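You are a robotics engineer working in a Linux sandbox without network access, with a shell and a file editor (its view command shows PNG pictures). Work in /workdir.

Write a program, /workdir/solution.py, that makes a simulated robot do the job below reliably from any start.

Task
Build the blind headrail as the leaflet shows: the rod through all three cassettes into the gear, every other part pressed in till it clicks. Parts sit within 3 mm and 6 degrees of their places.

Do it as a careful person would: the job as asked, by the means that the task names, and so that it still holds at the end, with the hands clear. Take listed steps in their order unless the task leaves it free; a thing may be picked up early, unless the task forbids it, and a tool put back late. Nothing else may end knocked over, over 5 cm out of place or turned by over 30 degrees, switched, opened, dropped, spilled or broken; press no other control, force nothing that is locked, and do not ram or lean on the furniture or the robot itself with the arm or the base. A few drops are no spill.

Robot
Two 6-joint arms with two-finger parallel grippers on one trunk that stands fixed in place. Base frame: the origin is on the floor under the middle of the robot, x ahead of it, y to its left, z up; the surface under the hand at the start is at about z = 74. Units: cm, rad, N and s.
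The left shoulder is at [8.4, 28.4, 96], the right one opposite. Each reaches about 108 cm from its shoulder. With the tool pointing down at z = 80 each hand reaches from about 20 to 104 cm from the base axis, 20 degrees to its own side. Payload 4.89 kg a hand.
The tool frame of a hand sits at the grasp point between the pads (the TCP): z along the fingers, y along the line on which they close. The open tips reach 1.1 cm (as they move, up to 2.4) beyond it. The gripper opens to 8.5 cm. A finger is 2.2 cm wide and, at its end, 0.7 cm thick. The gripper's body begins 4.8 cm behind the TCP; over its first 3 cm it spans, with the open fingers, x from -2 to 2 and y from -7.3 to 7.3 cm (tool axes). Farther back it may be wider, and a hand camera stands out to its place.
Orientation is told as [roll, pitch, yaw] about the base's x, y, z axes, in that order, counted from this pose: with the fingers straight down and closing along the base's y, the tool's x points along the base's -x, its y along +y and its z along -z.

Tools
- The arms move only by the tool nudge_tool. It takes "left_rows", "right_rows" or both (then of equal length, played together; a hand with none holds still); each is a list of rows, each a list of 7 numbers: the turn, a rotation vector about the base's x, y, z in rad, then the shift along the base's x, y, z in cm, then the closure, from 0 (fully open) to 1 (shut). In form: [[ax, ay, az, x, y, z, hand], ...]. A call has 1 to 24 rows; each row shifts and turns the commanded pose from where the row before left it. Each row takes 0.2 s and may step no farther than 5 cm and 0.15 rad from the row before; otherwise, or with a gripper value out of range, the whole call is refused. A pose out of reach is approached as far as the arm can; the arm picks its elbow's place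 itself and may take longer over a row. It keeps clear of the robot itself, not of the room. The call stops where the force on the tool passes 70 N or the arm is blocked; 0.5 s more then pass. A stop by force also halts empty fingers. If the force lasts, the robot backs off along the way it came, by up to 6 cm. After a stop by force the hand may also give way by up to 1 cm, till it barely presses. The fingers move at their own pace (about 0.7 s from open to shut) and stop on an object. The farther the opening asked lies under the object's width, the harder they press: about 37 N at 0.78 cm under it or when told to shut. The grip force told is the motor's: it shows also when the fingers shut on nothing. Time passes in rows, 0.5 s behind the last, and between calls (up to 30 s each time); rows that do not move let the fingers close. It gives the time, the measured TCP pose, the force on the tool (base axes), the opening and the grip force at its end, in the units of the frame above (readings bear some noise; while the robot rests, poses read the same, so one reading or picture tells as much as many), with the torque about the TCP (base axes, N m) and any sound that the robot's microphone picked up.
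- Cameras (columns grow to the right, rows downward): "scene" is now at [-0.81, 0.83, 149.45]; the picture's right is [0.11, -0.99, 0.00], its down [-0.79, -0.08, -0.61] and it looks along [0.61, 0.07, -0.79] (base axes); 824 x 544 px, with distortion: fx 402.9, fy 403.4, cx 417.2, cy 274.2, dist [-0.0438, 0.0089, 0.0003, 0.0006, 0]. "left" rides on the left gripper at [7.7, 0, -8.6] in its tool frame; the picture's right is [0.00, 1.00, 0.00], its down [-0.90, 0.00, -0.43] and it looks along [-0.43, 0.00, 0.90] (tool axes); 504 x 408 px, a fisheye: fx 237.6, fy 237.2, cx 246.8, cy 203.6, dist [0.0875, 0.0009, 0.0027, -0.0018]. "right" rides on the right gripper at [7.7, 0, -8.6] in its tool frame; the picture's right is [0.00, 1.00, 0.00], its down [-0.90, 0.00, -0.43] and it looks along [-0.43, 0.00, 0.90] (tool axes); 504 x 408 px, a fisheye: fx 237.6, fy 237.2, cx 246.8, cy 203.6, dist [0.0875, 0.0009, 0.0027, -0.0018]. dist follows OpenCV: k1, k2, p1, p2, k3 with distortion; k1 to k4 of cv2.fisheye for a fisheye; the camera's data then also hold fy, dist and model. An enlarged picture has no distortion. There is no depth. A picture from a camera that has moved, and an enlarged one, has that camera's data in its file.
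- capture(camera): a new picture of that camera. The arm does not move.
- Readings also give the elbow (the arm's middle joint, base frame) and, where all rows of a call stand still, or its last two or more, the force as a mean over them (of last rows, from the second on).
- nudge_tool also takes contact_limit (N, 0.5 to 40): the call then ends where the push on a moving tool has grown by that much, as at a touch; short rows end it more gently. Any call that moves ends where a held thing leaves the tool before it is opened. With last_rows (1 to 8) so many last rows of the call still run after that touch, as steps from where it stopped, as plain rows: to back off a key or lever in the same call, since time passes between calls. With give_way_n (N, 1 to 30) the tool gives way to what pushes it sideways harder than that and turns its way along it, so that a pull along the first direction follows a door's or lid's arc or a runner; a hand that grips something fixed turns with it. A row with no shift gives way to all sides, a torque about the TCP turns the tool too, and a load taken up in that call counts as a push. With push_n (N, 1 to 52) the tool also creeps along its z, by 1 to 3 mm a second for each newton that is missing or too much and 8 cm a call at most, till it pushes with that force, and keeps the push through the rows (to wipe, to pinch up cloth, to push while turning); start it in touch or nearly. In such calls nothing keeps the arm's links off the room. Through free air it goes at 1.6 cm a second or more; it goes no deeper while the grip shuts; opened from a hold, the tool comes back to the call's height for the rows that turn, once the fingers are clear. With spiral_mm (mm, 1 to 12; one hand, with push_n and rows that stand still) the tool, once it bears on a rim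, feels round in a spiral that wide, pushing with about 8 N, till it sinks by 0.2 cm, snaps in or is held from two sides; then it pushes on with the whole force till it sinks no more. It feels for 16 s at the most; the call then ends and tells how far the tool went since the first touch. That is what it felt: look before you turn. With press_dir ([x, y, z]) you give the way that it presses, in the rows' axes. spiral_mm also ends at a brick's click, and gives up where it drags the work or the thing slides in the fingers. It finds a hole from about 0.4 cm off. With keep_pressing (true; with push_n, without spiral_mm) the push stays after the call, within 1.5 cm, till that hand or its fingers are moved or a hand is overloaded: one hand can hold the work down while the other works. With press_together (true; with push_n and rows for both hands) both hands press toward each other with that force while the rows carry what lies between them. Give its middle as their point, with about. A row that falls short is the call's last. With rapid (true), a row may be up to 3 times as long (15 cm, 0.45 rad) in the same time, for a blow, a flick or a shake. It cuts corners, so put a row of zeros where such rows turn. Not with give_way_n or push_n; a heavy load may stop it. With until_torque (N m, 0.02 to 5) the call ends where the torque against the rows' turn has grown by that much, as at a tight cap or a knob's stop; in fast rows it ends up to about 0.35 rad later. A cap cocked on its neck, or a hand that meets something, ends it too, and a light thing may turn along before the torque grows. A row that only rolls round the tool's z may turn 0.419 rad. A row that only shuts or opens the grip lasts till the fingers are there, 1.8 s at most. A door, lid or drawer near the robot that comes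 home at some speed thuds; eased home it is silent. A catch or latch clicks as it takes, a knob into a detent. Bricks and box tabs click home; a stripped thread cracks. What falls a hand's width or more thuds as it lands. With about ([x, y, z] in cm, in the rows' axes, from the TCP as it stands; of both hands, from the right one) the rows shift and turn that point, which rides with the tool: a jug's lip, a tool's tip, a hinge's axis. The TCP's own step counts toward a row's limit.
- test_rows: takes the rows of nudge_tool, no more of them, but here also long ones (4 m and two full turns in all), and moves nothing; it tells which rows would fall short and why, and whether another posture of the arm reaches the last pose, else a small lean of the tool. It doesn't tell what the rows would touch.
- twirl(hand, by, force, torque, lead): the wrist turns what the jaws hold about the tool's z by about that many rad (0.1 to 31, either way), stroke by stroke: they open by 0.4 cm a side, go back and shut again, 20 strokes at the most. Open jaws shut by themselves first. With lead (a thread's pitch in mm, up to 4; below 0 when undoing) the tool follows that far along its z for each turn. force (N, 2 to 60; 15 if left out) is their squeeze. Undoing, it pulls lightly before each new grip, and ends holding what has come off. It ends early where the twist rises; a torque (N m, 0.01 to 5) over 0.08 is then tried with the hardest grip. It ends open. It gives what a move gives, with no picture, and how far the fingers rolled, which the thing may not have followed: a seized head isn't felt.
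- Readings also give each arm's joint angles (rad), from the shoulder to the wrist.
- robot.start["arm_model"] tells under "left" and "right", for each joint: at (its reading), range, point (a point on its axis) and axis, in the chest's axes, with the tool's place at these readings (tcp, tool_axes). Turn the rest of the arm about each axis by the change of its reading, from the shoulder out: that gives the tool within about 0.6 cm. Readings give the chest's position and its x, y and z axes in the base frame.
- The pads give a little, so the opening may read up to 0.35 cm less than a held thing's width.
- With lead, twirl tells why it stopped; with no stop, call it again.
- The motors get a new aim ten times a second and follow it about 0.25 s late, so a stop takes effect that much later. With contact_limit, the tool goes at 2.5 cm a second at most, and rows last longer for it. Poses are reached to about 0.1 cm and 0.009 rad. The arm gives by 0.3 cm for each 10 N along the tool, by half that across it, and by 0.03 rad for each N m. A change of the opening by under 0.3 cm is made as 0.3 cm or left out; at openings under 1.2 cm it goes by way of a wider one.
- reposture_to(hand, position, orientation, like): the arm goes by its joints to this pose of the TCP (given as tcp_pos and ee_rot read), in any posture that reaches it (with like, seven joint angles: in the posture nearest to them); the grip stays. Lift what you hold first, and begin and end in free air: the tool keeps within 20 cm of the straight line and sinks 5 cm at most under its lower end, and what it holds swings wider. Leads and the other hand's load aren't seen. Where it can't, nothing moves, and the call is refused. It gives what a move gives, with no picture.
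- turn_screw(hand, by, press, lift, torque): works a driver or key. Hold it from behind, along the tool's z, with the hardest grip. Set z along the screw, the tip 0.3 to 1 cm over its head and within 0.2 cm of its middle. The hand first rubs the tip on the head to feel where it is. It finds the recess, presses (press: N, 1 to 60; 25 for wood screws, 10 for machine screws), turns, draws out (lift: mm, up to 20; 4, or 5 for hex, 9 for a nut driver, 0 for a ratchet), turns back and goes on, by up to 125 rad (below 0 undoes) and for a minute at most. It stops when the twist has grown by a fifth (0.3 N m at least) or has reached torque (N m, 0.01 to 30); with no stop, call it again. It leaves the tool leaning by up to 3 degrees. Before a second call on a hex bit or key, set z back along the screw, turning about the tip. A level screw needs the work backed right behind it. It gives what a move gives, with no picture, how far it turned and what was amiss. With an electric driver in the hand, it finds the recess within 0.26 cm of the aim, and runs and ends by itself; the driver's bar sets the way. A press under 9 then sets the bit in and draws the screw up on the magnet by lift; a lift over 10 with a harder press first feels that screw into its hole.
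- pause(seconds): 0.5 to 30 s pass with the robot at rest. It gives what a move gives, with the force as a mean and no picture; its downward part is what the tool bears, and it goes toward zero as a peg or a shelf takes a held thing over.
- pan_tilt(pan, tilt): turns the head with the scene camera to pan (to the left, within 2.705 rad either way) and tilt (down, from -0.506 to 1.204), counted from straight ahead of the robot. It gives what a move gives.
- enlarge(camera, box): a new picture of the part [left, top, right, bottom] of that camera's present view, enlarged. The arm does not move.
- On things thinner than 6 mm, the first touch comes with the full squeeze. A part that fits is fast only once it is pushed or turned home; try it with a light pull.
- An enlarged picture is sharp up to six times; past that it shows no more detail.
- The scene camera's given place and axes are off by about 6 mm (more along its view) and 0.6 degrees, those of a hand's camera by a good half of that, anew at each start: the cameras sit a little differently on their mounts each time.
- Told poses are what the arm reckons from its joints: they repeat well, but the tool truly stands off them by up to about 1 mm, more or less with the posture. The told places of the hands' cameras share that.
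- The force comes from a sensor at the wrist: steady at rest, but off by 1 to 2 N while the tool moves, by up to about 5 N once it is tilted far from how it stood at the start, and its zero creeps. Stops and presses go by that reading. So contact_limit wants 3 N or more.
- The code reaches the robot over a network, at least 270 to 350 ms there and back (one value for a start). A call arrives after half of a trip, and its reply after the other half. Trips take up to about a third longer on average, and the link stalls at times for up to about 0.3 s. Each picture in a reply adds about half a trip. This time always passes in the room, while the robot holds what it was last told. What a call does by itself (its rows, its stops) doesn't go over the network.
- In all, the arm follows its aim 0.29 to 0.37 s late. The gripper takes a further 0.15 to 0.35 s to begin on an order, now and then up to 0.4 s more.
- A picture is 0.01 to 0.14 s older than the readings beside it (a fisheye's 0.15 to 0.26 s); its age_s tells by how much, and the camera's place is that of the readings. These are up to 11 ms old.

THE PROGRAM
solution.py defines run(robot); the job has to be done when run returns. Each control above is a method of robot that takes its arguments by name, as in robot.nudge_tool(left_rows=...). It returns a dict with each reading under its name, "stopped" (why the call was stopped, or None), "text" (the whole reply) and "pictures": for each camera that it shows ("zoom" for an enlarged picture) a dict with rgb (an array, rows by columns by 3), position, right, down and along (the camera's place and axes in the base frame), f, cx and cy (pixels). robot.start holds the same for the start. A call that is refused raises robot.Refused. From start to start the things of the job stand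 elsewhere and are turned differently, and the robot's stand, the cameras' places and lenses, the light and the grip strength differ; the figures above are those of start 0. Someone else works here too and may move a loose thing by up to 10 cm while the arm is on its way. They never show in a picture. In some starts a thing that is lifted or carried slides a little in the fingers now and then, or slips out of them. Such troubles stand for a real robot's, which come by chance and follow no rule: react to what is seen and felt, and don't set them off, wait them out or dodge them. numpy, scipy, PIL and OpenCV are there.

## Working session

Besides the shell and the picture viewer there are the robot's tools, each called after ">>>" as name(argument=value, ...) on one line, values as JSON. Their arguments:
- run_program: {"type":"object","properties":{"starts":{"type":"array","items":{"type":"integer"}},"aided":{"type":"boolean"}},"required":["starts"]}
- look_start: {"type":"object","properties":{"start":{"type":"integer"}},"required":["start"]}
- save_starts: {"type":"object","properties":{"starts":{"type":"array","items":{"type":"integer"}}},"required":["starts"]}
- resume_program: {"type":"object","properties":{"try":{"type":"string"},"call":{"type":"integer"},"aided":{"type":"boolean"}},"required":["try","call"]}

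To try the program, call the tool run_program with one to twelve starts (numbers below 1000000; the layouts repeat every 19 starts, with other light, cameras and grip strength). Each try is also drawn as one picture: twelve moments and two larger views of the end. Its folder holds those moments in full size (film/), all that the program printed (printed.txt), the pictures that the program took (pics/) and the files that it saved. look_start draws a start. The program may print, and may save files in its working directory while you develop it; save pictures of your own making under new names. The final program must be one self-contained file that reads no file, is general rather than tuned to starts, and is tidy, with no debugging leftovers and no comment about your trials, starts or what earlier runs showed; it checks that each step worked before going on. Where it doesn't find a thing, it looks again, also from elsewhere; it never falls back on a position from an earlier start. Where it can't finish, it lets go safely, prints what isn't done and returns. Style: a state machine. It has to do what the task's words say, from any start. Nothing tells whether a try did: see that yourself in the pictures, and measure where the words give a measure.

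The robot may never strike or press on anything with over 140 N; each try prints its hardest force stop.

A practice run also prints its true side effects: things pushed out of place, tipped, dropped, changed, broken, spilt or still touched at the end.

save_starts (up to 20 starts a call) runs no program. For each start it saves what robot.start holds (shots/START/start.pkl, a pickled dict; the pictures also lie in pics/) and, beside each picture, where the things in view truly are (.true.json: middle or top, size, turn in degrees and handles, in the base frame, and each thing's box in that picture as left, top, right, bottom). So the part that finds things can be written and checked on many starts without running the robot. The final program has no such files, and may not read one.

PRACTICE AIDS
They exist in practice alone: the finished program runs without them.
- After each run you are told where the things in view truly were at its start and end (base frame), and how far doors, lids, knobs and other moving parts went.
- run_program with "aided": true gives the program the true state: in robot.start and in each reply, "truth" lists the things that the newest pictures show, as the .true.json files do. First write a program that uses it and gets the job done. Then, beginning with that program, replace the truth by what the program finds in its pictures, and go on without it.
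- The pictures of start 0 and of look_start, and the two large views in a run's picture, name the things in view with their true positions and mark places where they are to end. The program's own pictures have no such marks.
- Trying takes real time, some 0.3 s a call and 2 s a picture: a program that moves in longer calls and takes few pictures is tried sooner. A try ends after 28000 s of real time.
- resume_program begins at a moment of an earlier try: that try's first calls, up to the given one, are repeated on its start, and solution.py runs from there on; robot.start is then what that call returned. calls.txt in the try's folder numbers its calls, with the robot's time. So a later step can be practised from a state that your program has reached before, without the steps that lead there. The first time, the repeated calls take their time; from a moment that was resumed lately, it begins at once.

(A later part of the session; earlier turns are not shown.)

```bash
cd /workdir; grep -v '^   \[' runs/016_start1/out.txt | cut -c1-230; ls runs/016_start1
```

```text
== INSERT call 191 t 0 real 0 cassette [67.29 -3.98 77.08] x[-1.    0.   -0.01] z[-0.01 -0.    1.  ]
  > find_held 0.1s cassette sup 0.74 moved [0.05 0.03 0.11] 0.2deg TRUE d=[-0.03 -0.04  0.05] yaw 90.0 tilt 0
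  > find_rail 0.2s sup 0.92 marks 0.50 moved [-0.02  0.08 -0.05] -0.21deg TRUE d=[-0.08 -0.01 -0.05] yaw -90.0 tilt 0
  > find_held 0.1s cassette sup 0.65 moved [-0.01 -0.    0.01] 0.1deg TRUE d=[-0.03 -0.06  0.03] yaw 90.0 tilt 0
  > find_rail 0.2s sup 0.90 marks 0.70 moved [-0.01  0.02 -0.04] 0.02deg TRUE d=[-0.08  0.02 -0.04] yaw -90.0 tilt 0
== PRESS call 203 t 405.8 real 23 cassette [56.32 19.35 77.4 ] x[ 0. -1. -0.] z[-0. -0.  1.]
  > find_rail 0.2s sup 0.95 marks 0.50 moved [ 0.05  0.12 -0.03] -0.17deg TRUE d=[-0.14  0.03 -0.03] yaw -90.0 tilt 0
  > find_held 0.1s cassette sup 0.81 moved [ 0.06  0.01 -0.15] 0.4deg TRUE d=[-0.07 -0.03 -0.01] yaw 90.0 tilt 0
  > seating [ 0.06 -0.01  0.15] [-0.   0.4  0. ] clicked False TRUE [0.   0.   0.15] tilt 0
  > find_rail 0.1s sup 0.95 marks 0.50 moved [ 0.06  0.02 -0.02] -0.12deg TRUE d=[-0.08  0.05 -0.03] yaw -90.0 tilt 0
  > find_held 0.1s cassette sup 0.82 moved [ 0.18  0.   -0.05] 2.2deg TRUE d=[-0.08 -0.13 -0.01] yaw 90.0 tilt 0
  > seating [ 0.18 -0.    0.05] [-0.1 -2.2 -0. ] clicked True TRUE [0.   0.1  0.05] tilt 0
== SURVEY call 218 t 431.9 real 49 cassette 
  > find_rod 0.1s TRUE d=[-0.02 -0.    0.01] yaw -90.0 tilt 0
== CHOOSE call 227 t 438.4 real 59 cassette 
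== INSPECT call 227 t 438.4 real 59 cassette [ 56.71 -27.45  76.3 ] x[-0.37 -0.93  0.  ] z[ 0.93 -0.37  0.  ]
  > find_near 0.2s cassette [0.88, 0.88, 0.88, 0.67]
  > way_up 0.0s cassette sure 28 sup 0.88 [ 56.81 -27.38  76.28] x[-0.37 -0.93 -0.  ] z[ 0.93 -0.37  0.  ] TRUE d=[ 0.01  0.02 -0.02] yaw 68.0 tilt 90
  > find_near 0.1s cassette [0.84, 0.84, 0.66, 0.66]
  > way_up 0.0s cassette sure 53 sup 0.88 [ 56.8  -27.38  76.28] x[0.37 0.93 0.  ] z[ 0.93 -0.37  0.  ] TRUE d=[-0.    0.02 -0.02] yaw 68.0 tilt 90
== PICK call 233 t 451.8 real 65 cassette [ 56.8  -27.38  76.28] x[0.37 0.93 0.  ] z[ 0.93 -0.37  0.  ]
  > find_again 0.0s cassette sup 0.93 moved [-0.01  0.   -0.02] 0.4deg TRUE d=[-0.02  0.02 -0.04] yaw 68.0 tilt 90
== SET_DOWN call 242 t 474.8 real 79 cassette [ 56.78 -27.38  76.26] x[ 0.37  0.93 -0.  ] z[ 0.93 -0.37 -0.  ]
  > find_held 0.1s cassette sup 0.90 moved [0.01 0.02 0.06] 1.5deg TRUE d=[-0.08 -0.11 -0.04] yaw -30.0 tilt 0
== CHOOSE call 250 t 491.2 real 95 cassette [ 67.19 -18.    77.  ] x[ 0.87 -0.5   0.  ] z[0. 0. 1.]
== PICK call 250 t 491.2 real 95 cassette [ 67.19 -18.    77.  ] x[ 0.87 -0.5   0.  ] z[0. 0. 1.]
  > find_again 0.1s cassette sup 0.84 moved [0.13 0.05 0.07] 0.5deg TRUE d=[ 0.01 -0.05  0.07] yaw -30.0 tilt 0
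== INSERT call 258 t 508.1 real 106 cassette [ 67.31 -17.95  77.07] x[ 0.87 -0.5  -0.01] z[ 0.01 -0.01  1.  ]
  > find_held 0.1s cassette sup 0.70 moved [-0.01  0.04  0.07] 0.3deg TRUE d=[-0.07 -0.07  0.03] yaw -91.0 tilt 0
  > find_rail 0.2s sup 0.92 marks 0.58 moved [ 0.06 -0.   -0.04] 0.06deg TRUE d=[-0.02  0.05 -0.05] yaw -90.0 tilt 0
  > find_held 0.1s cassette sup 0.65 moved [-0.01 -0.    0.01] 0.3deg TRUE d=[ 0.   -0.08  0.01] yaw -91.0 tilt 0
  > find_rail 0.2s sup 0.94 marks 0.75 moved [-0.02  0.01  0.04] 0.00deg TRUE d=[-0.04  0.06  0.04] yaw -90.0 tilt 0
== PRESS call 270 t 532.0 real 129 cassette [56.33  8.24 77.41] x[-0.01 -1.   -0.  ] z[ 0. -0.  1.]
  > find_rail 0.2s sup 0.95 marks 0.50 moved [ 0.02 -0.02 -0.02] -0.07deg TRUE d=[-0.02  0.03 -0.02] yaw -90.0 tilt 0
  > find_held 0.1s cassette sup 0.80 moved [ 0.01  0.01 -0.16] 0.3deg TRUE d=[-0.03 -0.08 -0.01] yaw -91.0 tilt 0
  > seating [ 0.01 -0.01  0.16] [-0.1  0.3 -0.1] clicked False TRUE [-0.1   0.    0.15] tilt 0
  > find_rail 0.2s sup 0.95 marks 0.50 moved [ 0.01  0.04 -0.03] -0.02deg TRUE d=[-0.01  0.07 -0.04] yaw -90.0 tilt 0
  > find_held 0.1s cassette sup 0.79 moved [ 0.04  0.   -0.05] 0.4deg TRUE d=[-0.02  0.03 -0.04] yaw -91.0 tilt 0
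  > seating [ 0.04 -0.    0.05] [-0.1  0.4 -0.2] clicked True TRUE [0.   0.   0.05] tilt 0
== SURVEY call 283 t 555.8 real 154 cassette 
  > find_rod 0.1s TRUE d=[-0.02  0.01  0.01] yaw -90.0 tilt 0
== CHOOSE call 292 t 561.6 real 164 cassette 
== INSPECT call 292 t 561.6 real 164 cassette [ 43.03 -33.7   76.55] x[-0.13 -0.99  0.  ] z[-0.99  0.13 -0.01]
  > find_near 0.1s cassette [0.86, 0.86, 0.82, 0.82]
  > way_up 0.0s cassette sure 34 sup 0.86 [ 43.32 -33.81  76.26] x[-0.13 -0.99  0.  ] z[-0.99  0.13 -0.  ] TRUE d=[ 0.02 -0.01 -0.04] yaw -97.0 tilt 90
  > find_near 0.1s cassette [0.82, 0.64, 0.55, 0.5]
  > way_up 0.0s cassette sure 57 sup 0.85 [ 43.31 -33.78  76.28] x[-0.13 -0.99  0.  ] z[-0.99  0.13 -0.  ] TRUE d=[ 0.01  0.02 -0.02] yaw -97.0 tilt 90
== PICK call 299 t 578.3 real 171 cassette [ 43.31 -33.78  76.28] x[-0.13 -0.99  0.  ] z[-0.99  0.13 -0.  ]
  > find_again 0.0s cassette sup 0.90 moved [-0.09 -0.02  0.01] 0.2deg TRUE d=[-0.08 -0.01 -0.01] yaw -97.0 tilt 90
== SET_DOWN call 314 t 608.9 real 191 cassette [ 43.22 -33.81  76.29] x[-0.13 -0.99  0.  ] z[-0.99  0.13 -0.  ]
  > find_held 0.1s cassette sup 0.91 moved [ 0.05 -0.01 -0.06] 0.2deg TRUE d=[-0.08  0.06  0.06] yaw -60.0 tilt 0
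== CHOOSE call 322 t 624.9 real 209 cassette [ 43.21 -34.    77.  ] x[ 0.5  -0.87  0.  ] z[0. 0. 1.]
== PICK call 322 t 624.9 real 209 cassette [ 43.21 -34.    77.  ] x[ 0.5  -0.87  0.  ] z[0. 0. 1.]
  > find_again 0.0s cassette sup 0.80 moved [0.07 0.   0.03] 0.4deg TRUE d=[-0.02  0.01  0.03] yaw -60.0 tilt 0
== INSERT call 332 t 647.9 real 226 cassette [ 43.28 -33.99  77.03] x[ 0.5  -0.87 -0.  ] z[ 0. -0.  1.]
  > find_held 0.1s cassette sup 0.75 moved [0.01 0.04 0.05] 0.3deg TRUE d=[-0.01  0.06 -0.01] yaw 89.0 tilt 0
  > find_rail 0.2s sup 0.91 marks 0.63 moved [ 0.07 -0.08 -0.01] 0.00deg TRUE d=[ 0.06 -0.01 -0.01] yaw -90.0 tilt 0
  > find_held 0.1s cassette sup 0.76 moved [-0.01  0.01  0.  ] 0.2deg TRUE d=[0.03 0.09 0.03] yaw 89.0 tilt 0
  > find_rail 0.2s sup 0.92 marks 0.62 moved [ 0.01  0.02 -0.01] -0.02deg TRUE d=[ 0.07  0.01 -0.02] yaw -90.0 tilt 0
== PRESS call 345 t 677.4 real 255 cassette [56.42 -2.96 77.39] x[ 0.01  1.   -0.  ] z[-0.  0.  1.]
  > find_rail 0.2s sup 0.94 marks 0.60 moved [-0.01 -0.02  0.01] 0.04deg TRUE d=[ 0.06 -0.01  0.01] yaw -90.0 tilt 0
  > find_held 0.1s cassette sup 0.75 moved [-0.01  0.02 -0.1 ] 0.8deg TRUE d=[-0.02 -0.02 -0.03] yaw 89.0 tilt 0
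  > seating [0.01 0.02 0.1 ] [-0.  -0.8 -0.1] clicked False TRUE [0.   0.   0.15] tilt 0
  > find_rail 0.2s sup 0.94 marks 0.63 moved [0.   0.03 0.01] -0.02deg TRUE d=[0.06 0.02 0.01] yaw -90.0 tilt 0
  > find_held 0.1s cassette sup 0.74 moved [0.03 0.01 0.01] 0.6deg TRUE d=[-0.04  0.05 -0.04] yaw 89.0 tilt 0
  > seating [-0.03  0.01 -0.01] [ 0.  -0.6 -0.1] clicked True TRUE [0.   0.   0.05] tilt 0
== SURVEY call 355 t 695.2 real 272 rod 
  > find_rod 0.1s TRUE d=[-0.02  0.01  0.01] yaw -90.0 tilt 0
== CHOOSE call 364 t 700.6 real 283 rod 
== PICK_ROD call 364 t 700.6 real 283 rod 
  > find_again 0.0s rod sup 0.80 moved [ 0.08  1.2  -0.  ] 0.3deg TRUE d=[0.06 1.21 0.01] yaw -90.0 tilt 0
== HOLD_CHANNEL call 374 t 727.6 real 301 rod 
  > find_rail 0.2s sup 0.79 marks 0.59 moved [-0.1   0.06  0.04] 0.24deg TRUE d=[-0.04  0.08  0.04] yaw -90.0 tilt 0
== FEED_ROD call 381 t 742.1 real 316 rod 
  > find_rail 0.2s sup 0.94 marks 0.70 moved [ 0.12 -0.12 -0.05] -0.27deg TRUE d=[ 0.08 -0.04 -0.05] yaw -90.0 tilt 0
  > find_held_rod 0.3s sup 0.52 0.95 moved [ 0.   -0.03  0.01] [-0.08 -0.01 -0.15] TRUE d=[-0.07 -0.09  0.01] yaw -91.0 tilt 0
  > find_held_rod 0.3s sup 0.52 0.71 moved [-0.05 -5.   -0.08] [-0.02 -0.01 -0.03] TRUE d=[-0.11 -5.02 -0.12] yaw -91.0 tilt 0
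== PUSH_ROD call 397 t 783.8 real 383 rod 
  > slide_rod 0.0s [0.03 3.   0.  ] TRUE d=[-0.02 -2.01 -0.01] yaw -90.0 tilt 1
  > slide_rod 0.0s [0. 0. 0.] TRUE d=[ 0.09 -0.03  0.05] yaw -90.0 tilt 0
== SURVEY call 413 t 825.1 real 452 plug 
== CHOOSE call 424 t 833.5 real 465 plug 
== INSPECT call 424 t 833.5 real 465 plug [ 83.61 -27.54  74.89] x[-0.  0.  1.] z[-0.98 -0.21  0.  ]
  > find_near 0.1s plug [0.87, 0.85, 0.83]
  > way_up 0.0s plug sure 0 sup 0.85 [ 83.86 -27.55  74.63] x[-0.02  0.02  1.  ] z[-0.97 -0.23 -0.01] TRUE d=[ 0.16 -0.15 -0.27] yaw 13.0 tilt 90
  > find_near 0.1s plug [0.87, 0.87, 0.72]
  > way_up 0.0s plug sure 0 sup 0.80 [ 83.7  -27.4   74.83] x[0. 0. 1.] z[-0.98 -0.22  0.  ] TRUE d=[ 0.   -0.   -0.07] yaw 13.0 tilt 90
  > find_near 0.1s plug [0.87, 0.38]
  > way_up 0.0s plug sure 42 sup 0.85 [ 83.71 -27.41  74.83] x[-0.  0.  1.] z[-0.98 -0.22 -0.  ] TRUE d=[ 0.01 -0.01 -0.07] yaw 13.0 tilt 90
== PICK call 433 t 853.0 real 477 plug [ 83.71 -27.41  74.83] x[-0.  0.  1.] z[-0.98 -0.22 -0.  ]
  > find_again 0.0s plug sup 0.92 moved [-0.04  0.   -0.02] 0.3deg TRUE d=[-0.03 -0.01 -0.09] yaw 13.0 tilt 90
== SET_DOWN call 441 t 869.9 real 488 plug [ 83.67 -27.41  74.81] x[-0. -0.  1.] z[-0.98 -0.22 -0.  ]
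  > find_held 0.1s plug sup 0.81 moved [-0.26  0.04  0.2 ] 0.8deg TRUE d=[-0.04  0.13 -0.28] yaw -60.0 tilt 0
== CHOOSE call 449 t 886.5 real 505 plug [ 77.19 -26.13  76.19] x[ 0.5  -0.87  0.  ] z[0. 0. 1.]
== PICK call 449 t 886.5 real 505 plug [ 77.19 -26.13  76.19] x[ 0.5  -0.87  0.  ] z[0. 0. 1.]
  > find_again 0.0s plug sup 0.89 moved [-0.01 -0.09 -0.05] 0.2deg TRUE d=[-0.01 -0.02 -0.06] yaw -60.0 tilt 0
== INSERT call 458 t 906.7 real 519 plug [ 77.19 -26.22  76.14] x[ 0.5  -0.87 -0.  ] z[-0. -0.  1.]
  > find_held 0.1s plug sup 0.82 moved [-0.09  0.04  0.14] 0.3deg TRUE d=[ 0.03 -0.03 -0.24] yaw 89.0 tilt 0
  > find_rail 0.2s sup 0.88 marks 0.80 moved [-0.04  0.05 -0.02] 0.02deg TRUE d=[ 0.04  0.01 -0.03] yaw -90.0 tilt 0
  > find_held 0.1s plug sup 0.86 moved [-0.06  0.01  0.1 ] 0.8deg TRUE d=[-0.03 -0.17 -0.28] yaw 89.0 tilt 0
  > find_rail 0.2s sup 0.88 marks 0.78 moved [ 0.   -0.02 -0.02] -0.00deg TRUE d=[ 0.04 -0.01 -0.02] yaw -90.0 tilt 0
== PRESS call 477 t 944.1 real 565 plug [56.31 -8.71 78.69] x[0.01 1.   0.  ] z[ 0.01 -0.    1.  ]
  > find_rail 0.2s sup 0.80 marks 0.48 moved [0.01 0.05 0.05] 0.01deg TRUE d=[ 0.05 -0.06  0.04] yaw -90.0 tilt 0
  > find_held 0.1s plug sup 0.84 moved [ 1.29 -0.01 -0.91] 38.0deg TRUE d=[-0.   -0.06 -0.29] yaw 89.0 tilt 38
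  > seating [-1.3 -0.   0.9] [ -0.  -38.    0.2] clicked False TRUE [-1.3  -0.1   1.25] tilt 38
== INSERT call 483 t 958.6 real 577 plug [56.3  -7.36 78.31] x[-0.   -0.79  0.62] z[0.01 0.62 0.79]
  > find_held 0.1s plug sup 0.81 moved [-0.16  0.02 -0.01] 0.8deg TRUE d=[ 0.04  0.05 -0.22] yaw 89.0 tilt 6
  > find_rail 0.2s sup 0.83 marks 0.54 moved [ 0.   -1.59 -0.01] -0.19deg TRUE d=[ 0.05 -0.05 -0.01] yaw -90.0 tilt 0
  > find_held 0.1s plug sup 0.82 moved [-0.21  0.02  0.07] 5.2deg TRUE d=[ 0.04 -0.11 -0.23] yaw 89.0 tilt 6
  > find_rail 0.2s sup 0.85 marks 0.70 moved [ 0.06 -0.02 -0.02] -0.12deg TRUE d=[ 0.1  -0.06 -0.02] yaw -90.0 tilt 0
== PRESS call 501 t 991.3 real 625 plug [ 56.25 -10.37  78.78] x[-0.02 -1.   -0.  ] z[ 0. -0.  1.]
  > find_rail 0.2s sup 0.79 marks 0.54 moved [-0.03  0.    0.1 ] 0.03deg TRUE d=[ 0.07 -0.06  0.09] yaw -90.0 tilt 0
  > find_held 0.1s plug sup 0.85 moved [ 1.44 -0.01 -0.86] 38.9deg TRUE d=[-0.06 -0.02 -0.15] yaw 89.0 tilt 39
  > seating [-1.34 -0.    1.01] [ -0.1 -38.9  -0. ] clicked False TRUE [-1.3  -0.1   1.25] tilt 39
== INSERT call 507 t 1006.5 real 639 plug [56.24 -8.92 78.45] x[-0.01 -0.78  0.63] z[0.01 0.63 0.78]
END real 639 t 1006.5 calls 507
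calls.txt
ck.pkl
film
film.png
out.txt
pics
printed.txt
solution.py
trace.pkl
```

```bash
cd /workdir; cat src/j_job.py
```

```text
# ----------------------------------------------------------------------------------------------
# The job, as a state machine. Each state is a method that returns the next state.
# ----------------------------------------------------------------------------------------------

State = enum.Enum("State", "FIND_BENCH CALIBRATE SURVEY SWEEP CHOOSE INSPECT PICK SET_DOWN INSERT PRESS "
                           "PICK_ROD HOLD_CHANNEL FEED_ROD PUSH_ROD CHECK RECOVER GIVE_UP DONE")

STEPS = ([(GEAR, GEAR_SEAT)] + [(CASSETTE, x) for x in CASSETTE_SEATS] + [(ROD, None), (PLUG, PLUG_SEAT)]
         + [(CLIP, x) for x in CLIP_SEATS])
HEAD_POSES = ((0.0, 0.88), (0.25, 0.8), (-0.25, 0.8))
CALIBRATION_VIEWS = ((0, 0), (90, 15), (150, 0), (0, 25), (-90, 15), (-150, 0))
CAMERA_SPREAD, SCENE_SPREAD = [0.4] * 3 + [0.007] * 3, [0.6] * 3 + [0.01] * 3
HAND_BOX = ((-6.0, -7.5, -24.0), (11.0, 7.5, 2.5))
ROD_TAIL_HOME, ROD_OVERHANG, ROD_START, FEED_END = 15.85, 20.0, 15.3, 19.5
MAX_PRESS = 56.0
MAX_TROUBLES, MAX_STATES = 8, 70


class Job:
    def __init__(self, robot):
        self.head, self.bench = Head(robot), Bench()
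        self.arms = [Arm(robot, "left"), Arm(robot, "right")]
        self.steps, self.mounted, self.doubted = list(STEPS), [], []
        self.calibrated = False
        self.arm = self.holder = self.part = self.grasp = self.top = self.hold = None
        self.aside = self.in_seat = False
        self.troubles = self.states = 0

    def run(self, state=State.FIND_BENCH):
        while state is not State.DONE:
            self.states += 1
            if state is not State.GIVE_UP and (self.troubles > MAX_TROUBLES or self.states > MAX_STATES):
                state = State.GIVE_UP
            try:
                state = getattr(self, state.name.lower())()
            except (Trouble, self.head.robot.Refused) as trouble:
                print(f"{state.name}: {trouble}")
                self.troubles += 1
                state = State.DONE if state is State.GIVE_UP else State.RECOVER

    # Helpers for all states.

    def finish_step(self):
        self.steps.pop(0)
        self.part, self.troubles, self.states = None, 0, 0
        return State.SURVEY if self.steps else State.CHECK

    def nearest_arms(self, place):
        return sorted(self.arms, key=lambda arm: abs(arm.linkage.base[1] - place[1]))

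    def obstacles(self, arm, without=None):
        return self.bench.obstacles(without) + [Obstacle(other.pose, HAND_BOX, 0.5)
                                                for other in self.arms if other is not arm]

    def park(self, arms):
        for arm in arms:
            if distance(arm.pose, arm.home) > 1 and not arm.travel(arm.home, self.obstacles(arm)):
                arm.go(shifted(arm.aim, 8 * Z))
                if not arm.travel(arm.home, self.obstacles(arm)):
                    raise Trouble(f"the {arm.name} hand finds no way back")

    def bring(self, arm, goal, then=(), without=None):
        """Takes a hand to a pose, the other one out of its way if that is free. False if it can't."""
        if arm.room(goal, self.bench.obstacles(without)) < 0.3:
            return False
        self.park(a for a in self.arms if a not in (arm, self.holder) and not len(a.load))
        return arm.travel(goal, self.obstacles(arm, without), then)

    def peer_at(self, arm, place, yaw, lean, away):
        """Brings a hand's camera to look at a place. False if it can't."""
        goal = arm.vantage(place, yaw, lean, away)
        return arm.room(goal, self.bench.obstacles()) > 1.5 and self.bring(arm, goal)

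    def round_rail(self, x, reach, top=WALL_TOP):
        """Points round a stretch of the channel."""
        return apply(self.bench.channel, corners(((x - reach, -3.0, 0), (x + reach, 3.0, top))))

    def measure_channel(self, view):
        """The channel's pose as a close view shows it."""
        channel = find_rail(view, self.bench.rail, self.bench.channel)
        if channel is None:
            raise Trouble("the channel isn't where it was")
        self.bench.channel = self.bench.level(channel)
        return channel

    def check_grip(self, low, high):
        if not low - 0.4 < self.arm.opening < high + 0.3:
            raise Trouble(f"the {self.arm.name} hand doesn't hold what it should")

    def measure_hold(self, points=np.zeros((0, 3))):
        """Looks how the part sits in the hand now. Returns the view."""
        arm, kind = self.arm, self.part.kind
        self.check_grip(min(self.grasp.width, kind.grip_width), self.grasp.width)
        expected = arm.pose @ self.hold
        view = arm.look(np.vstack([points, apply(expected, corners((-kind.half - 1, kind.half + 1)))]))
        T = find_held(view, kind.shape, view.tool @ self.hold)
        if support([view], kind.shape, T) < 0.35:
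            raise Trouble(f"the {kind.name} doesn't show in the hand")
        self.hold, self.part.pose = inv(view.tool) @ T, T
        arm.carry(kind.box, self.hold)
        view.blinds.append((T, [np.array(box) + [[-0.05], [0.05]] for box in kind.shape.solid]))
        return view

    # Getting to know the bench.

    def find_bench(self):
        bench = self.bench
        self.park(self.arms)
        for pan, tilt in HEAD_POSES:
            self.head.turn_to(pan, tilt)
            view = self.head.overview()
            board = find_board(view)
            channel = None if board is None else find_channel(view, CHANNEL, board, 30)
            if channel is not None:
                bench.board, bench.leaflet = board, find_leaflet(view, board)
                bench.channel = bench.level(channel)
                return State.CALIBRATE
        raise Trouble("the board with the channel doesn't show")

    def calibrate(self):
        """Each hand looks at its end of the channel from all round; that also sets the cameras right."""
        bench, found, darkness = self.bench, [], {}
        for arm, end in zip(self.arms, (-1, 1)):
            target, views = apply(bench.channel, (13 * end, 0, 1.5)), []
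            for yaw, lean in CALIBRATION_VIEWS:
                if self.peer_at(arm, target, yaw, lean, 23):
                    views.append(arm.look(self.round_rail(13 * end, 9)))
            if len(views) < 3:
                raise Trouble(f"the {arm.name} hand can't get round the channel")
            arm.correction, (channel,) = adjust(
                views, [(CHANNEL, bench.channel, [2, 2, 0.05, 0.001, 0.001, 0.03])], CAMERA_SPREAD,
                [(0.25, 3.0), (0.15, 0.9), (0.1, 0), (0.06, 0)])
            if min(support([view], CHANNEL, channel) for view in views) < 0.4:
                raise Trouble("the pictures of the channel don't agree")
            bench.channel = bench.level(channel)
            found.append(channel)
            darkness[end] = floor_darkness(views, channel, end)
        if distance(*found) > 0.7:
            raise Trouble("the channel has moved")
        bench.channel = bench.level(pose(unit(found[0][:3, :3] + found[1][:3, :3]), (found[0] + found[1])[:3, 3] / 2))
        if darkness[1] > darkness[-1]:
            bench.channel = turned(bench.channel, Z, 180)

        self.park(self.arms)
        views = self.head.tiles(bench.board)
        self.head.correction, (bench.board, channel) = adjust(
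            views, [(BOARD, bench.board, [1.5, 1.5, 0.01, 1e-4, 1e-4, 0.02]),
                    (CHANNEL, bench.channel, [0.05, 0.05, 0.01, 1e-4, 1e-4, 1e-3])], SCENE_SPREAD,
            [(0.25, 3.5), (0.15, 0.6), (0.12, 0)])
        if support(views, CHANNEL, channel) < 0.35:
            raise Trouble("the channel has moved")
        self.calibrated = True
        return State.SURVEY

    def missing_kinds(self):
        return [kind for kind in KINDS if sum(k is kind for k, _ in self.steps)
                > sum(p.kind is kind for p in self.bench.loose)]

    def add_parts(self, views, any_side):
        """Looks for the parts that are unaccounted for."""
        bench = self.bench
        masked = bench.known() + [(p.pose, p.kind.box) for p in bench.loose]
        found = find_parts(views, bench.board, masked, self.missing_kinds(), any_side)
        for part in sorted(found, key=lambda p: 0.15 * sum(overlap(p, d) for d in self.doubted) - p.score):
            if part.kind in self.missing_kinds() and not any(overlap(part, p) for p in bench.loose):
                bench.loose.append(part)

    def survey(self):
        """With both hands out of the way, brings the knowledge of the bench up to date."""
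        bench = self.bench
        self.park(self.arms)
        overview, views = self.head.overview(), self.head.tiles(bench.board)
        if support([overview], LEAFLET, bench.leaflet) < 0.7:
            bench.leaflet = find_leaflet(overview, bench.board)
        poses = [bench.channel, find_channel(overview, bench.rail, bench.channel, 30)]
        poses = [refine(views, bench.rail, T, ON_BOARD, (0.3, 0.2, 0.12)) for T in poses if T is not None]
        channel = max(poses, key=lambda T: merit(views, bench.rail, T))
        if distance(channel, bench.channel) > 0.4 or turn_between(channel, bench.channel) > 1:
            bench.channel = bench.level(channel)
        for view in views:
            view.blinds = bench.blinds()
        if (ROD, None) in self.steps:
            bench.rod = find_rod(views, bench.board)
        bench.loose = [part for part in bench.loose if still_there(views, part)]
        for any_side in (False, True) * (not self.in_seat):
            if self.missing_kinds() and (not any_side or CLIP in self.missing_kinds()):
                self.add_parts(views, any_side)
        return State.PRESS if self.in_seat else State.CHOOSE

    def sweep(self):
        """Looks all over the table with the hands' cameras for what the next step needs."""
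        bench, kind = self.bench, self.steps[0][0]
        for x, y in itertools.product((-50, -25, 0, 25, 50), (-6, 16, 38)):
            place = apply(bench.board, (x, y, 0))
            arm = self.nearest_arms(place)[0]
            if self.peer_at(arm, place, heading(place * (0, 1, 0) + (60, 0, 0)), 0, 36):
                view = arm.look(place + corners(((-17, -17, 0), (17, 17, 0))))
                view.blinds += bench.blinds()
                if kind is ROD:
                    bench.rod = find_rod([view], bench.board)
                else:
                    self.add_parts([view], True)
            if bench.rod is not None if kind is ROD else any(p.kind is kind for p in bench.loose):
                return State.CHOOSE
        raise Trouble(f"the {name_of(kind)} doesn't show anywhere")

    def choose(self):
        bench = self.bench
        kind, seat = self.steps[0]
        self.aside = kind is ROD
        if kind is ROD:
            if bench.rod is None:
                return State.SWEEP
            zones = [Obstacle(bench.channel, ROD_RUN_UP), Obstacle(bench.rod, ((-6, -2.5, -2), (6, 2.5, 4)))]
            parts = [p for p in bench.loose if clearance(placed(p.pose, spheres_in(p.kind.box, 1, 0)), zones) < 0.1]
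            if not parts:
                return State.PICK_ROD
        else:
            parts = [p for p in bench.loose if p.kind is kind]
            if not parts:
                return State.SWEEP
        near = apply(bench.channel, (seat or 0) * X)
        self.part = min(parts, key=lambda p: (not p.sure, np.linalg.norm(p.place - near)))
        return State.PICK if self.part.sure else State.INSPECT

    # Handling the parts.

    def inspect(self):
        """Looks closely at the chosen part, till it is clear how it lies."""
        bench, part, kind = self.bench, self.part, self.part.kind
        level = part.pose[:3, 2] if abs(part.up @ Z) < 0.5 else part.pose[:3, 0]
        yaws = sorted(((heading(level) + a + 180) % 360 - 180 for a in kind.view_yaws), key=abs)
        views, poses, best = [], [], None
        sights = [(yaw, 20, 19) for yaw in yaws] + [(yaw, 0, 22) for yaw in yaws + [0]]
        for arm, sight in itertools.product(self.nearest_arms(part.place), sights):
            if not self.peer_at(arm, part.place, *sight):
                continue
            views.append(arm.look(part.place + corners(cube(np.linalg.norm(kind.half) + 0.3))))
            views[-1].blinds += bench.blinds()
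            poses += find_near(views[-1], kind, kind.ups, part.place, bench.board, LOOSE)[:3]
            poses = [refine(views, kind.shape, T, LOOSE, (0.2, 0.12, 0.08)) for T in poses]
            best = max(poses, key=lambda T: merit(views, kind.shape, T), default=None)
            if best is not None and support(views, kind.shape, best) > 0.5:
                best, sureness = way_up(views, kind, best)
                if sureness > 20 and len(views) >= 2 or len(views) == 4:
                    break
            else:
                best = None
                if len(views) >= (3 if poses else 2):
                    break
        if best is None:
            bench.loose.remove(part)
            self.doubted.append(part)
            raise Trouble(f"no {kind.name} shows where one was seen")
        part.pose, part.sure = best, True
        return State.PICK

    def pick(self):
        bench, part, kind = self.bench, self.part, self.part.kind
        options = picks(bench, self.nearest_arms(part.place), part, self.aside)
        for arm, grasp, top in itertools.islice(options, 16):
            at = part.pose @ grasp.tool
            if self.bring(arm, backed_off(at), [at]):
                break
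        else:
            return self.make_room()
        arm.set_opening(grasp.opening)
        view = arm.look(part.place + corners(cube(np.linalg.norm(kind.half) + 0.5)))
        view.blinds += bench.blinds()
        T = find_again(view, kind.shape, part.pose, 1.5, 18, [0.5, 0.5, 0.1, 0.03, 0.03, 0.1])
        if support([view], kind.shape, T) < 0.45 or distance(T, part.pose) > 1.0:
            part.sure = False
            return State.INSPECT
        part.pose, at = T, T @ grasp.tool
        if arm.room(at, bench.obstacles(part), grasp.opening) < 0.03:
            return State.PICK
        self.arm, self.grasp, self.top = arm, grasp, top
        part.sure = False
        self.take()
        bench.loose.remove(part)
        return State.INSERT if top is None else State.SET_DOWN

    def take(self):
        """From its place behind the chosen grasp, the hand closes in on the part and lifts it."""
        arm, kind, grasp = self.arm, self.part.kind, self.grasp
        at = self.part.pose @ grasp.tool
        if any(arm.steer(backed_off(at, way), step, 6) for way, step in ((3.5, 0.5), (0, 0.4))):
            if distance(arm.pose, at) > 0.3:
                raise Trouble(f"the hand met something on its way to the {kind.name}")
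        self.hold = inv(grasp.tool)
        arm.set_opening(0)
        self.check_grip(min(grasp.width, kind.grip_width), grasp.width)
        arm.carry(kind.box, self.hold)
        arm.go(shifted(arm.aim, LIFT * Z), 1.0)

    def make_room(self):
        """Where the hand can't get at a part, its nearest neighbour is put aside."""
< truncated lines 298-352 >
            return arm.steer(goal, step, limit, apply(self.hold, -kind.half * Z))

        def height():
            return (inv(channel) @ arm.pose @ self.hold)[2, 3] - kind.seat_height

        if not self.bring(arm, at(rim + 3.3), [at(0)]):
            raise Trouble(f"the hand finds no way to the {kind.name}'s seat")
        channel = self.measure_channel(self.measure_hold(self.round_seat()))
        if self.grip_is_poor():
            self.top = Z
            return State.SET_DOWN
        arm.clicked = False
        for across in (0, 0, 0.05, -0.05, 0, 0.1, -0.1, 0, 0.16, -0.16):
            lower(at(rim + 0.9), 0.5, 6)
            if across == 0:
                channel = self.measure_channel(self.measure_hold(self.round_seat()))
            if not any(lower(at(rim + h, across=across), 0.12, 4) for h in (0.55, 0.2, -0.7)):
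                break
        else:
            raise Trouble(f"the {kind.name} doesn't go into the channel")
        for _ in range(4):
            if height() > 0.9:
                arm.move(shifted(arm.aim, (0.7 - height()) * Z), 0.2, contact_limit=6)
        if kind.entry_shift:
            arm.move(shifted(arm.aim, -0.9 * kind.entry_shift * channel[:3, 0] - 0.1 * Z), 0.12, contact_limit=4)
        for _ in range(3):
            arm.move(shifted(arm.aim, -(height() + 0.3) * Z), 0.1, contact_limit=6)
            if height() < 0.4:
                break
        self.part.pose, self.in_seat = arm.pose @ self.hold, True
        arm.let_go(arm.opening + 1.2)
        arm.go(shifted(arm.aim, 5.5 * Z), 1.0)
        return State.PRESS

    def grip_is_poor(self):
        """Whether the part has slid so that the fingers would meet the channel or hold it askew."""
        kind = self.part.kind
        tips = apply(inv(self.hold), [(x, 0, tip_reach(kind.grip_width)) for x in (-1.1, 1.1)])
        too_deep = kind is not CLIP and tips[:, 2].min() + kind.seat_height < WALL_TOP - 0.15
        return too_deep or angle(self.hold[:3, 2], -Z) > 20

    def pressing_pose(self):
        kind, (seat, inward) = self.part.kind, self.seat()
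        top = apply(seat, (0.8 * kind.grip_shift, 0, kind.half[2]))
        return self.bench.channel @ grasp_at(top, -Z, -inward * Y, kind.press_opening, 0).tool

    def measure_seating(self):
        """Looks at the part in the channel. Returns its pose against its seat."""
        bench, arm, kind = self.bench, self.arm, self.part.kind
        seat = self.seat()[0]
        view = arm.look(self.round_seat(5.0))
        view.blinds.append((bench.channel @ seat, [kind.box]))
        channel = self.measure_channel(view)
        view.blinds[-1] = (channel, bench.rail.boxes)
        self.part.pose = find_held(view, kind.shape, channel @ seat)
        if support([view], kind.shape, self.part.pose) < 0.35:
            self.in_seat = False
            raise Trouble(f"the {kind.name} doesn't show in its seat")
        return inv(channel @ seat) @ self.part.pose

    def press(self):
        """Presses the part home with the fingertips, till it clicks, and looks whether it sits."""
        bench, arm, kind = self.bench, self.arm, self.part.kind
        above = shifted(self.pressing_pose(), 4.5 * Z)
        if distance(arm.pose, above) > 3 and not self.bring(arm, above):
            raise Trouble(f"the hand finds no way to the {kind.name}")
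        off = self.measure_seating()
        for _ in range(2):
            if abs(off[0, 3]) > 0.8 or off[2, 3] > 1.3 or turn_between(off, pose()) > 15:
                break
            arm.set_opening(kind.press_opening)
            arm.press(self.pressing_pose(), MAX_PRESS)
            arm.asked_opening = kind.grip_width + 1.8
            arm.go(shifted(self.pressing_pose(), 4.5 * Z))
            off = self.measure_seating()
            if arm.clicked:
                break
        self.in_seat = False
        if arm.clicked or (distance(off, pose()) < 0.25 and turn_between(off, pose()) < 4):
            if not arm.clicked:
                print(f"The {kind.name} sits in its seat, but no click was heard.")
            seat = self.seat()[0]
            bench.mount(kind.shape, kind.box, seat[:3, 3] + off[0, 3] * X)
            self.mounted.append((kind, seat))
            return self.finish_step()
        self.troubles += 1
        self.grasp = min(mounting_grasps(kind)[:2], key=lambda g: turn_between(self.part.pose @ g.tool, arm.pose))
        arm.set_opening(self.grasp.opening)
        self.take()
        return State.INSERT

    # The rod.

    def rod_at(self, channel, tip, height=ROD_HEIGHT, across=0.0):
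        """The tool's pose that puts the held rod along the channel, with its tip at this x."""
        return channel @ pose(None, (tip + ROD_HALF_LENGTH, across, height)) @ inv(self.hold)

    def measure_rod(self, own, channel):
        """Looks how the rod sits in the hand now, with the hand's camera and the scene camera."""
        arm = self.arm
        self.check_grip(2 * ROD_HALF_WIDTH + 0.1, 2 * ROD_HALF_WIDTH)
        expected = own.tool @ self.hold
        scene = self.head.look(np.vstack([apply(expected, corners(np.array(ROD_BOX) + [[-2], [2]])),
                                          self.round_rail(12, 6)]))
        scene.blinds = [(a.pose, hand_blind(a.opening) + [((-6, -5, -30), (10, 5, -8))]) for a in self.arms]
        seen = refine([scene], self.bench.rail, channel, [0.3, 0.3, 0.01, 1e-4, 1e-4, 1e-3], (0.3, 0.2, 0.12))
        scene.pose = shifted(scene.pose, channel[:3, 3] - seen[:3, 3])
        scene.blinds.append((channel, self.bench.rail.boxes))
        T = find_held_rod(own, scene, expected)
        if support([scene], ROD, T) < 0.3:
            raise Trouble("the rod doesn't show in the hand")
        self.hold = inv(own.tool) @ T
        arm.carry(ROD_BOX, self.hold)

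    def pick_rod(self):
        bench = self.bench
        rod = max((bench.rod, turned(bench.rod, Z, 180)), key=lambda T: T[:3, 0] @ bench.channel[:3, 0])
        arm = self.arm = self.nearest_arms(apply(bench.channel, 35 * X))[0]
        for overhang, gap in itertools.product(ROD_OVERHANG + np.array([0, -1, 1, -2, 2]), (1.0, 0.5)):
            tips = np.array([overhang - ROD_HALF_LENGTH, 0, -0.35])
            tips[2] = max(tips[2], ground(bench.board, apply(rod, tips)) + 0.17 - apply(rod, tips * X)[2])
            grasp = grasp_at(tips, -Z, Y, 2 * ROD_HALF_WIDTH, gap)
            at = rod @ grasp.tool
            if has_room(arm, at, grasp, bench.obstacles(ROD)) and self.bring(arm, backed_off(at), [at]):
                break
        else:
            raise Trouble("the hand can't get at the rod")
        arm.set_opening(grasp.opening)
        view = arm.look(apply(rod, corners(((tips[0] - 14, -2, 0), (tips[0] + 3, 2, 0)))))
        view.blinds += bench.blinds()
        rod = find_again(view, ROD, rod, 1.2, 2.4, [0.5, 0.5, 0.03, 0.001, 0.001, 0.02])
        rod = shifted(rod, rod[:3, 0] * ((bench.rod[:3, 3] - rod[:3, 3]) @ rod[:3, 0]))
        if support([view], ROD, rod) < 0.4:
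            raise Trouble("the rod isn't where it was")
        at = rod @ grasp.tool
        if any(arm.steer(backed_off(at, way), step, 6) for way, step in ((2.5, 0.5), (0, 0.3))):
            if distance(arm.pose, at) > 0.2:
                raise Trouble("the hand met something on its way to the rod")
        self.part, self.grasp, self.hold = None, grasp, inv(arm.pose) @ rod
        self.hold[1, 3] -= apply(self.hold, tips * X)[1]
        arm.set_opening(0)
        self.check_grip(2 * ROD_HALF_WIDTH + 0.1, 2 * ROD_HALF_WIDTH)
        arm.carry(ROD_BOX, self.hold)
        bench.rod = None
        arm.go(shifted(arm.aim, LIFT * Z), 1.0)
        if not self.bring(arm, self.rod_at(bench.channel, ROD_START, 7.5)):
            raise Trouble("the hand finds no way to the channel's end")
        return State.HOLD_CHANNEL

    def hold_channel(self):
        """The other hand grips the channel, which is loose, near the gear."""
        bench = self.bench
        arm = next(a for a in self.arms if a is not self.arm)
        for x in (-14.5, -12, -9.5, -16.5, -7.5):
            grasp = grasp_at(np.array([x, 0, 1.8]), -Z, -Y, 2 * CHANNEL_HALF_WIDTH, 0.7)
            at = bench.channel @ grasp.tool
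            if has_room(arm, at, grasp, bench.obstacles(CHANNEL)) and self.bring(arm, backed_off(at), [at]):
                break
        else:
            raise Trouble("the hand can't get at the channel")
        arm.set_opening(grasp.opening)
        self.measure_channel(arm.look(self.round_rail(x + 5, 8, 5.0)))
        at = bench.channel @ grasp.tool
        if any(arm.steer(backed_off(at, way), 0.4, 6) for way in (3.5, 0)):
            raise Trouble("the hand met something on its way to the channel")
        self.holder = arm
        arm.set_opening(0)
        if abs(arm.opening - grasp.width) > 0.4:
            raise Trouble("the hand doesn't hold the channel")
        return State.FEED_ROD if len(self.arm.load) else State.PUSH_ROD

    def feed_rod(self):
        """Threads the rod into the cassettes, as far as the fingers can go."""
        arm = self.arm
        arm.go(self.rod_at(self.bench.channel, 1.0, 7.5))
        view = arm.look(self.round_rail(14, 7, 7.5))
        view.blinds.append((view.tool @ self.hold, [np.array(ROD_BOX) + [[-0.1], [0.1]]]))
        channel = self.measure_channel(view)
        view.blinds.pop()
        self.measure_rod(view, channel)
        arm.go(self.rod_at(channel, ROD_START, 7.5))
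        if any(arm.steer(self.rod_at(channel, ROD_START, h), 0.5, 5) for h in (4.0, ROD_HEIGHT)):
            raise Trouble("the rod met something on its way down")
        self.measure_rod(arm.look(apply(arm.pose @ self.hold, corners(((-9, -1.5, 0), (4, 1.5, 0))))), channel)
        mouth = CASSETTE_SEATS[-1] + CASSETTE.half[0]

        def advance(tip, step, limit):
            in_mouth = apply(self.hold, (max(mouth - 1.0 - tip, 0) - ROD_HALF_LENGTH) * X)
            return arm.steer(self.rod_at(channel, tip, ROD_HEIGHT + up, across), step, limit, in_mouth)

        for up, across in ((0, 0), (0.22, 0), (-0.22, 0), (0, 0.22), (0, -0.22), (0.4, 0), (-0.4, 0)):
            if not any(advance(mouth + ahead, 0.15, 5) for ahead in (1.0, 0.4, -1.5)):
                break
            arm.go(self.rod_at(channel, mouth + 1.0, ROD_HEIGHT + up, across), 0.3)
        else:
            raise Trouble("the rod doesn't find the cassette's hole")
        stops = 0
        while (left := apply(inv(channel), arm.pose[:3, 3])[0] - FEED_END) > 0.2:
            tip = apply(inv(channel) @ arm.pose @ self.hold, -ROD_HALF_LENGTH * X)[0]
            stops += advance(tip - min(left, 4.0), 0.35, 8)
            if stops > 3:
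                raise Trouble("the rod sticks in the cassettes")
        self.bench.rod = arm.pose @ self.hold
        arm.let_go(2.0)
        arm.go(shifted(arm.aim, 4 * Z), 0.8)
        return State.PUSH_ROD

    def rod_tail(self):
        """Looks at the rod's free end from above it. Returns where that is along the channel."""
        bench, arm = self.bench, self.arm
        tail = apply(inv(bench.channel) @ bench.rod, ROD_HALF_LENGTH * X)
        arm.asked_opening = 4.0
        arm.go(bench.channel @ grasp_at(tail + (2.5, 0, 4.0), -Z, Y, 0, 0).tool)
        view = arm.look(apply(bench.channel, tail + corners(((-6, -2.5, 0), (4, 2.5, 1)))))
        view.blinds.append((bench.channel, [b for b in bench.rail.boxes]))
        rod = slide_rod([view], bench.rod, 3.0)
        bench.rod = refine([view], ROD, rod, [0.2, 0.2, 0.1, 0.002, 0.004, 0.004], (0.3, 0.15, 0.08), rod)
        return apply(inv(bench.channel) @ bench.rod, ROD_HALF_LENGTH * X)

    def push_rod(self):
        """Pushes the rod's free end with the side of the shut fingers, till it is inside the channel."""
        bench, arm = self.bench, self.arm

        def behind(tail, height=0.0):
            tips = np.array([tail + PAD_HALF_WIDTH, 0, ROD_HEIGHT - 0.6 + height])
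            return bench.channel @ grasp_at(tips, -Z, Y, 0, 0).tool

        tail = self.rod_tail()[0]
        for limit in (8, 14, 20):
            arm.set_opening(0)
            if any(arm.steer(behind(tail + 0.8, height), 0.5, 5) for height in (2.5, 0)):
                raise Trouble("the fingers don't get behind the rod")
            for goal in [x for x in (26.0, 20.0, 17.6) if x < tail] + [ROD_TAIL_HOME - 0.3]:
                if arm.steer(behind(goal), 0.4 if goal > 17 else 0.12, limit):
                    break
            reached = apply(inv(bench.channel), arm.pose[:3, 3])[0] - PAD_HALF_WIDTH
            bench.rod = bench.channel @ pose(None, (reached - ROD_HALF_LENGTH, 0, ROD_HEIGHT))
            arm.go(behind(reached + 0.5), 0.3)
            arm.go(behind(reached + 0.5, 4.0), 0.8)
            tail = self.rod_tail()[0]
            if tail < ROD_TAIL_HOME + 0.15:
                bench.rod = None
                bench.mount(ROD, ROD_BOX, (tail - ROD_HALF_LENGTH, 0, ROD_HEIGHT))
                self.release_channel()
                return self.finish_step()
        raise Trouble("the rod doesn't go home")

    def release_channel(self):
        if self.holder:
            arm, self.holder = self.holder, None
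            arm.let_go(arm.opening + 1.4)
            arm.go(shifted(arm.aim, APPROACH * Z), 1.0)

    # The end, and what to do about trouble.

    def check(self):
        self.park(self.arms)
        view = self.head.look(self.round_rail(0, 20, 5.0))
        channel = refine([view], self.bench.rail, self.bench.channel, ON_BOARD, (0.3, 0.2, 0.12))
        view.blinds = [(channel, CHANNEL.boxes)]
        for kind, seat in self.mounted:
            if not looks_like(view, kind, channel @ seat):
                print(f"Clicked in, but not seen in the last picture: a {kind.name}.")
        print("The headrail is built.")
        return State.DONE

    def recover(self):
        """Gets the hands clear, and puts down what they still hold."""
        self.release_channel()
        for arm in self.arms:
            if len(arm.load) and self.part is not None and arm.opening > 1.0:
                arm.move(shifted(arm.aim, max(self.bench.board[2, 3] + 13 - arm.aim[2, 3], 0) * Z), 0.8)
                self.top = None
                return State.SET_DOWN
            if distance(arm.pose, arm.home) > 1:
                arm.let_go(arm.opening + 1.2)
                arm.move(backed_off(arm.aim, 4), 0.8)
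                arm.move(shifted(arm.aim, 4 * Z))
        return State.SURVEY if self.calibrated else State.FIND_BENCH

    def give_up(self):
        print("Not done: " + ", ".join(name_of(kind) for kind, _ in self.steps) + ".")
        self.release_channel()
        for arm in self.arms:
            if len(arm.load):
                arm.move(shifted(arm.aim, -15 * Z), 0.3, contact_limit=4)
                arm.let_go(arm.opening + 1.2)
                arm.move(backed_off(arm.aim))
        self.park(self.arms)
        return State.DONE


def name_of(kind):
    return "rod" if kind is ROD else kind.name
```

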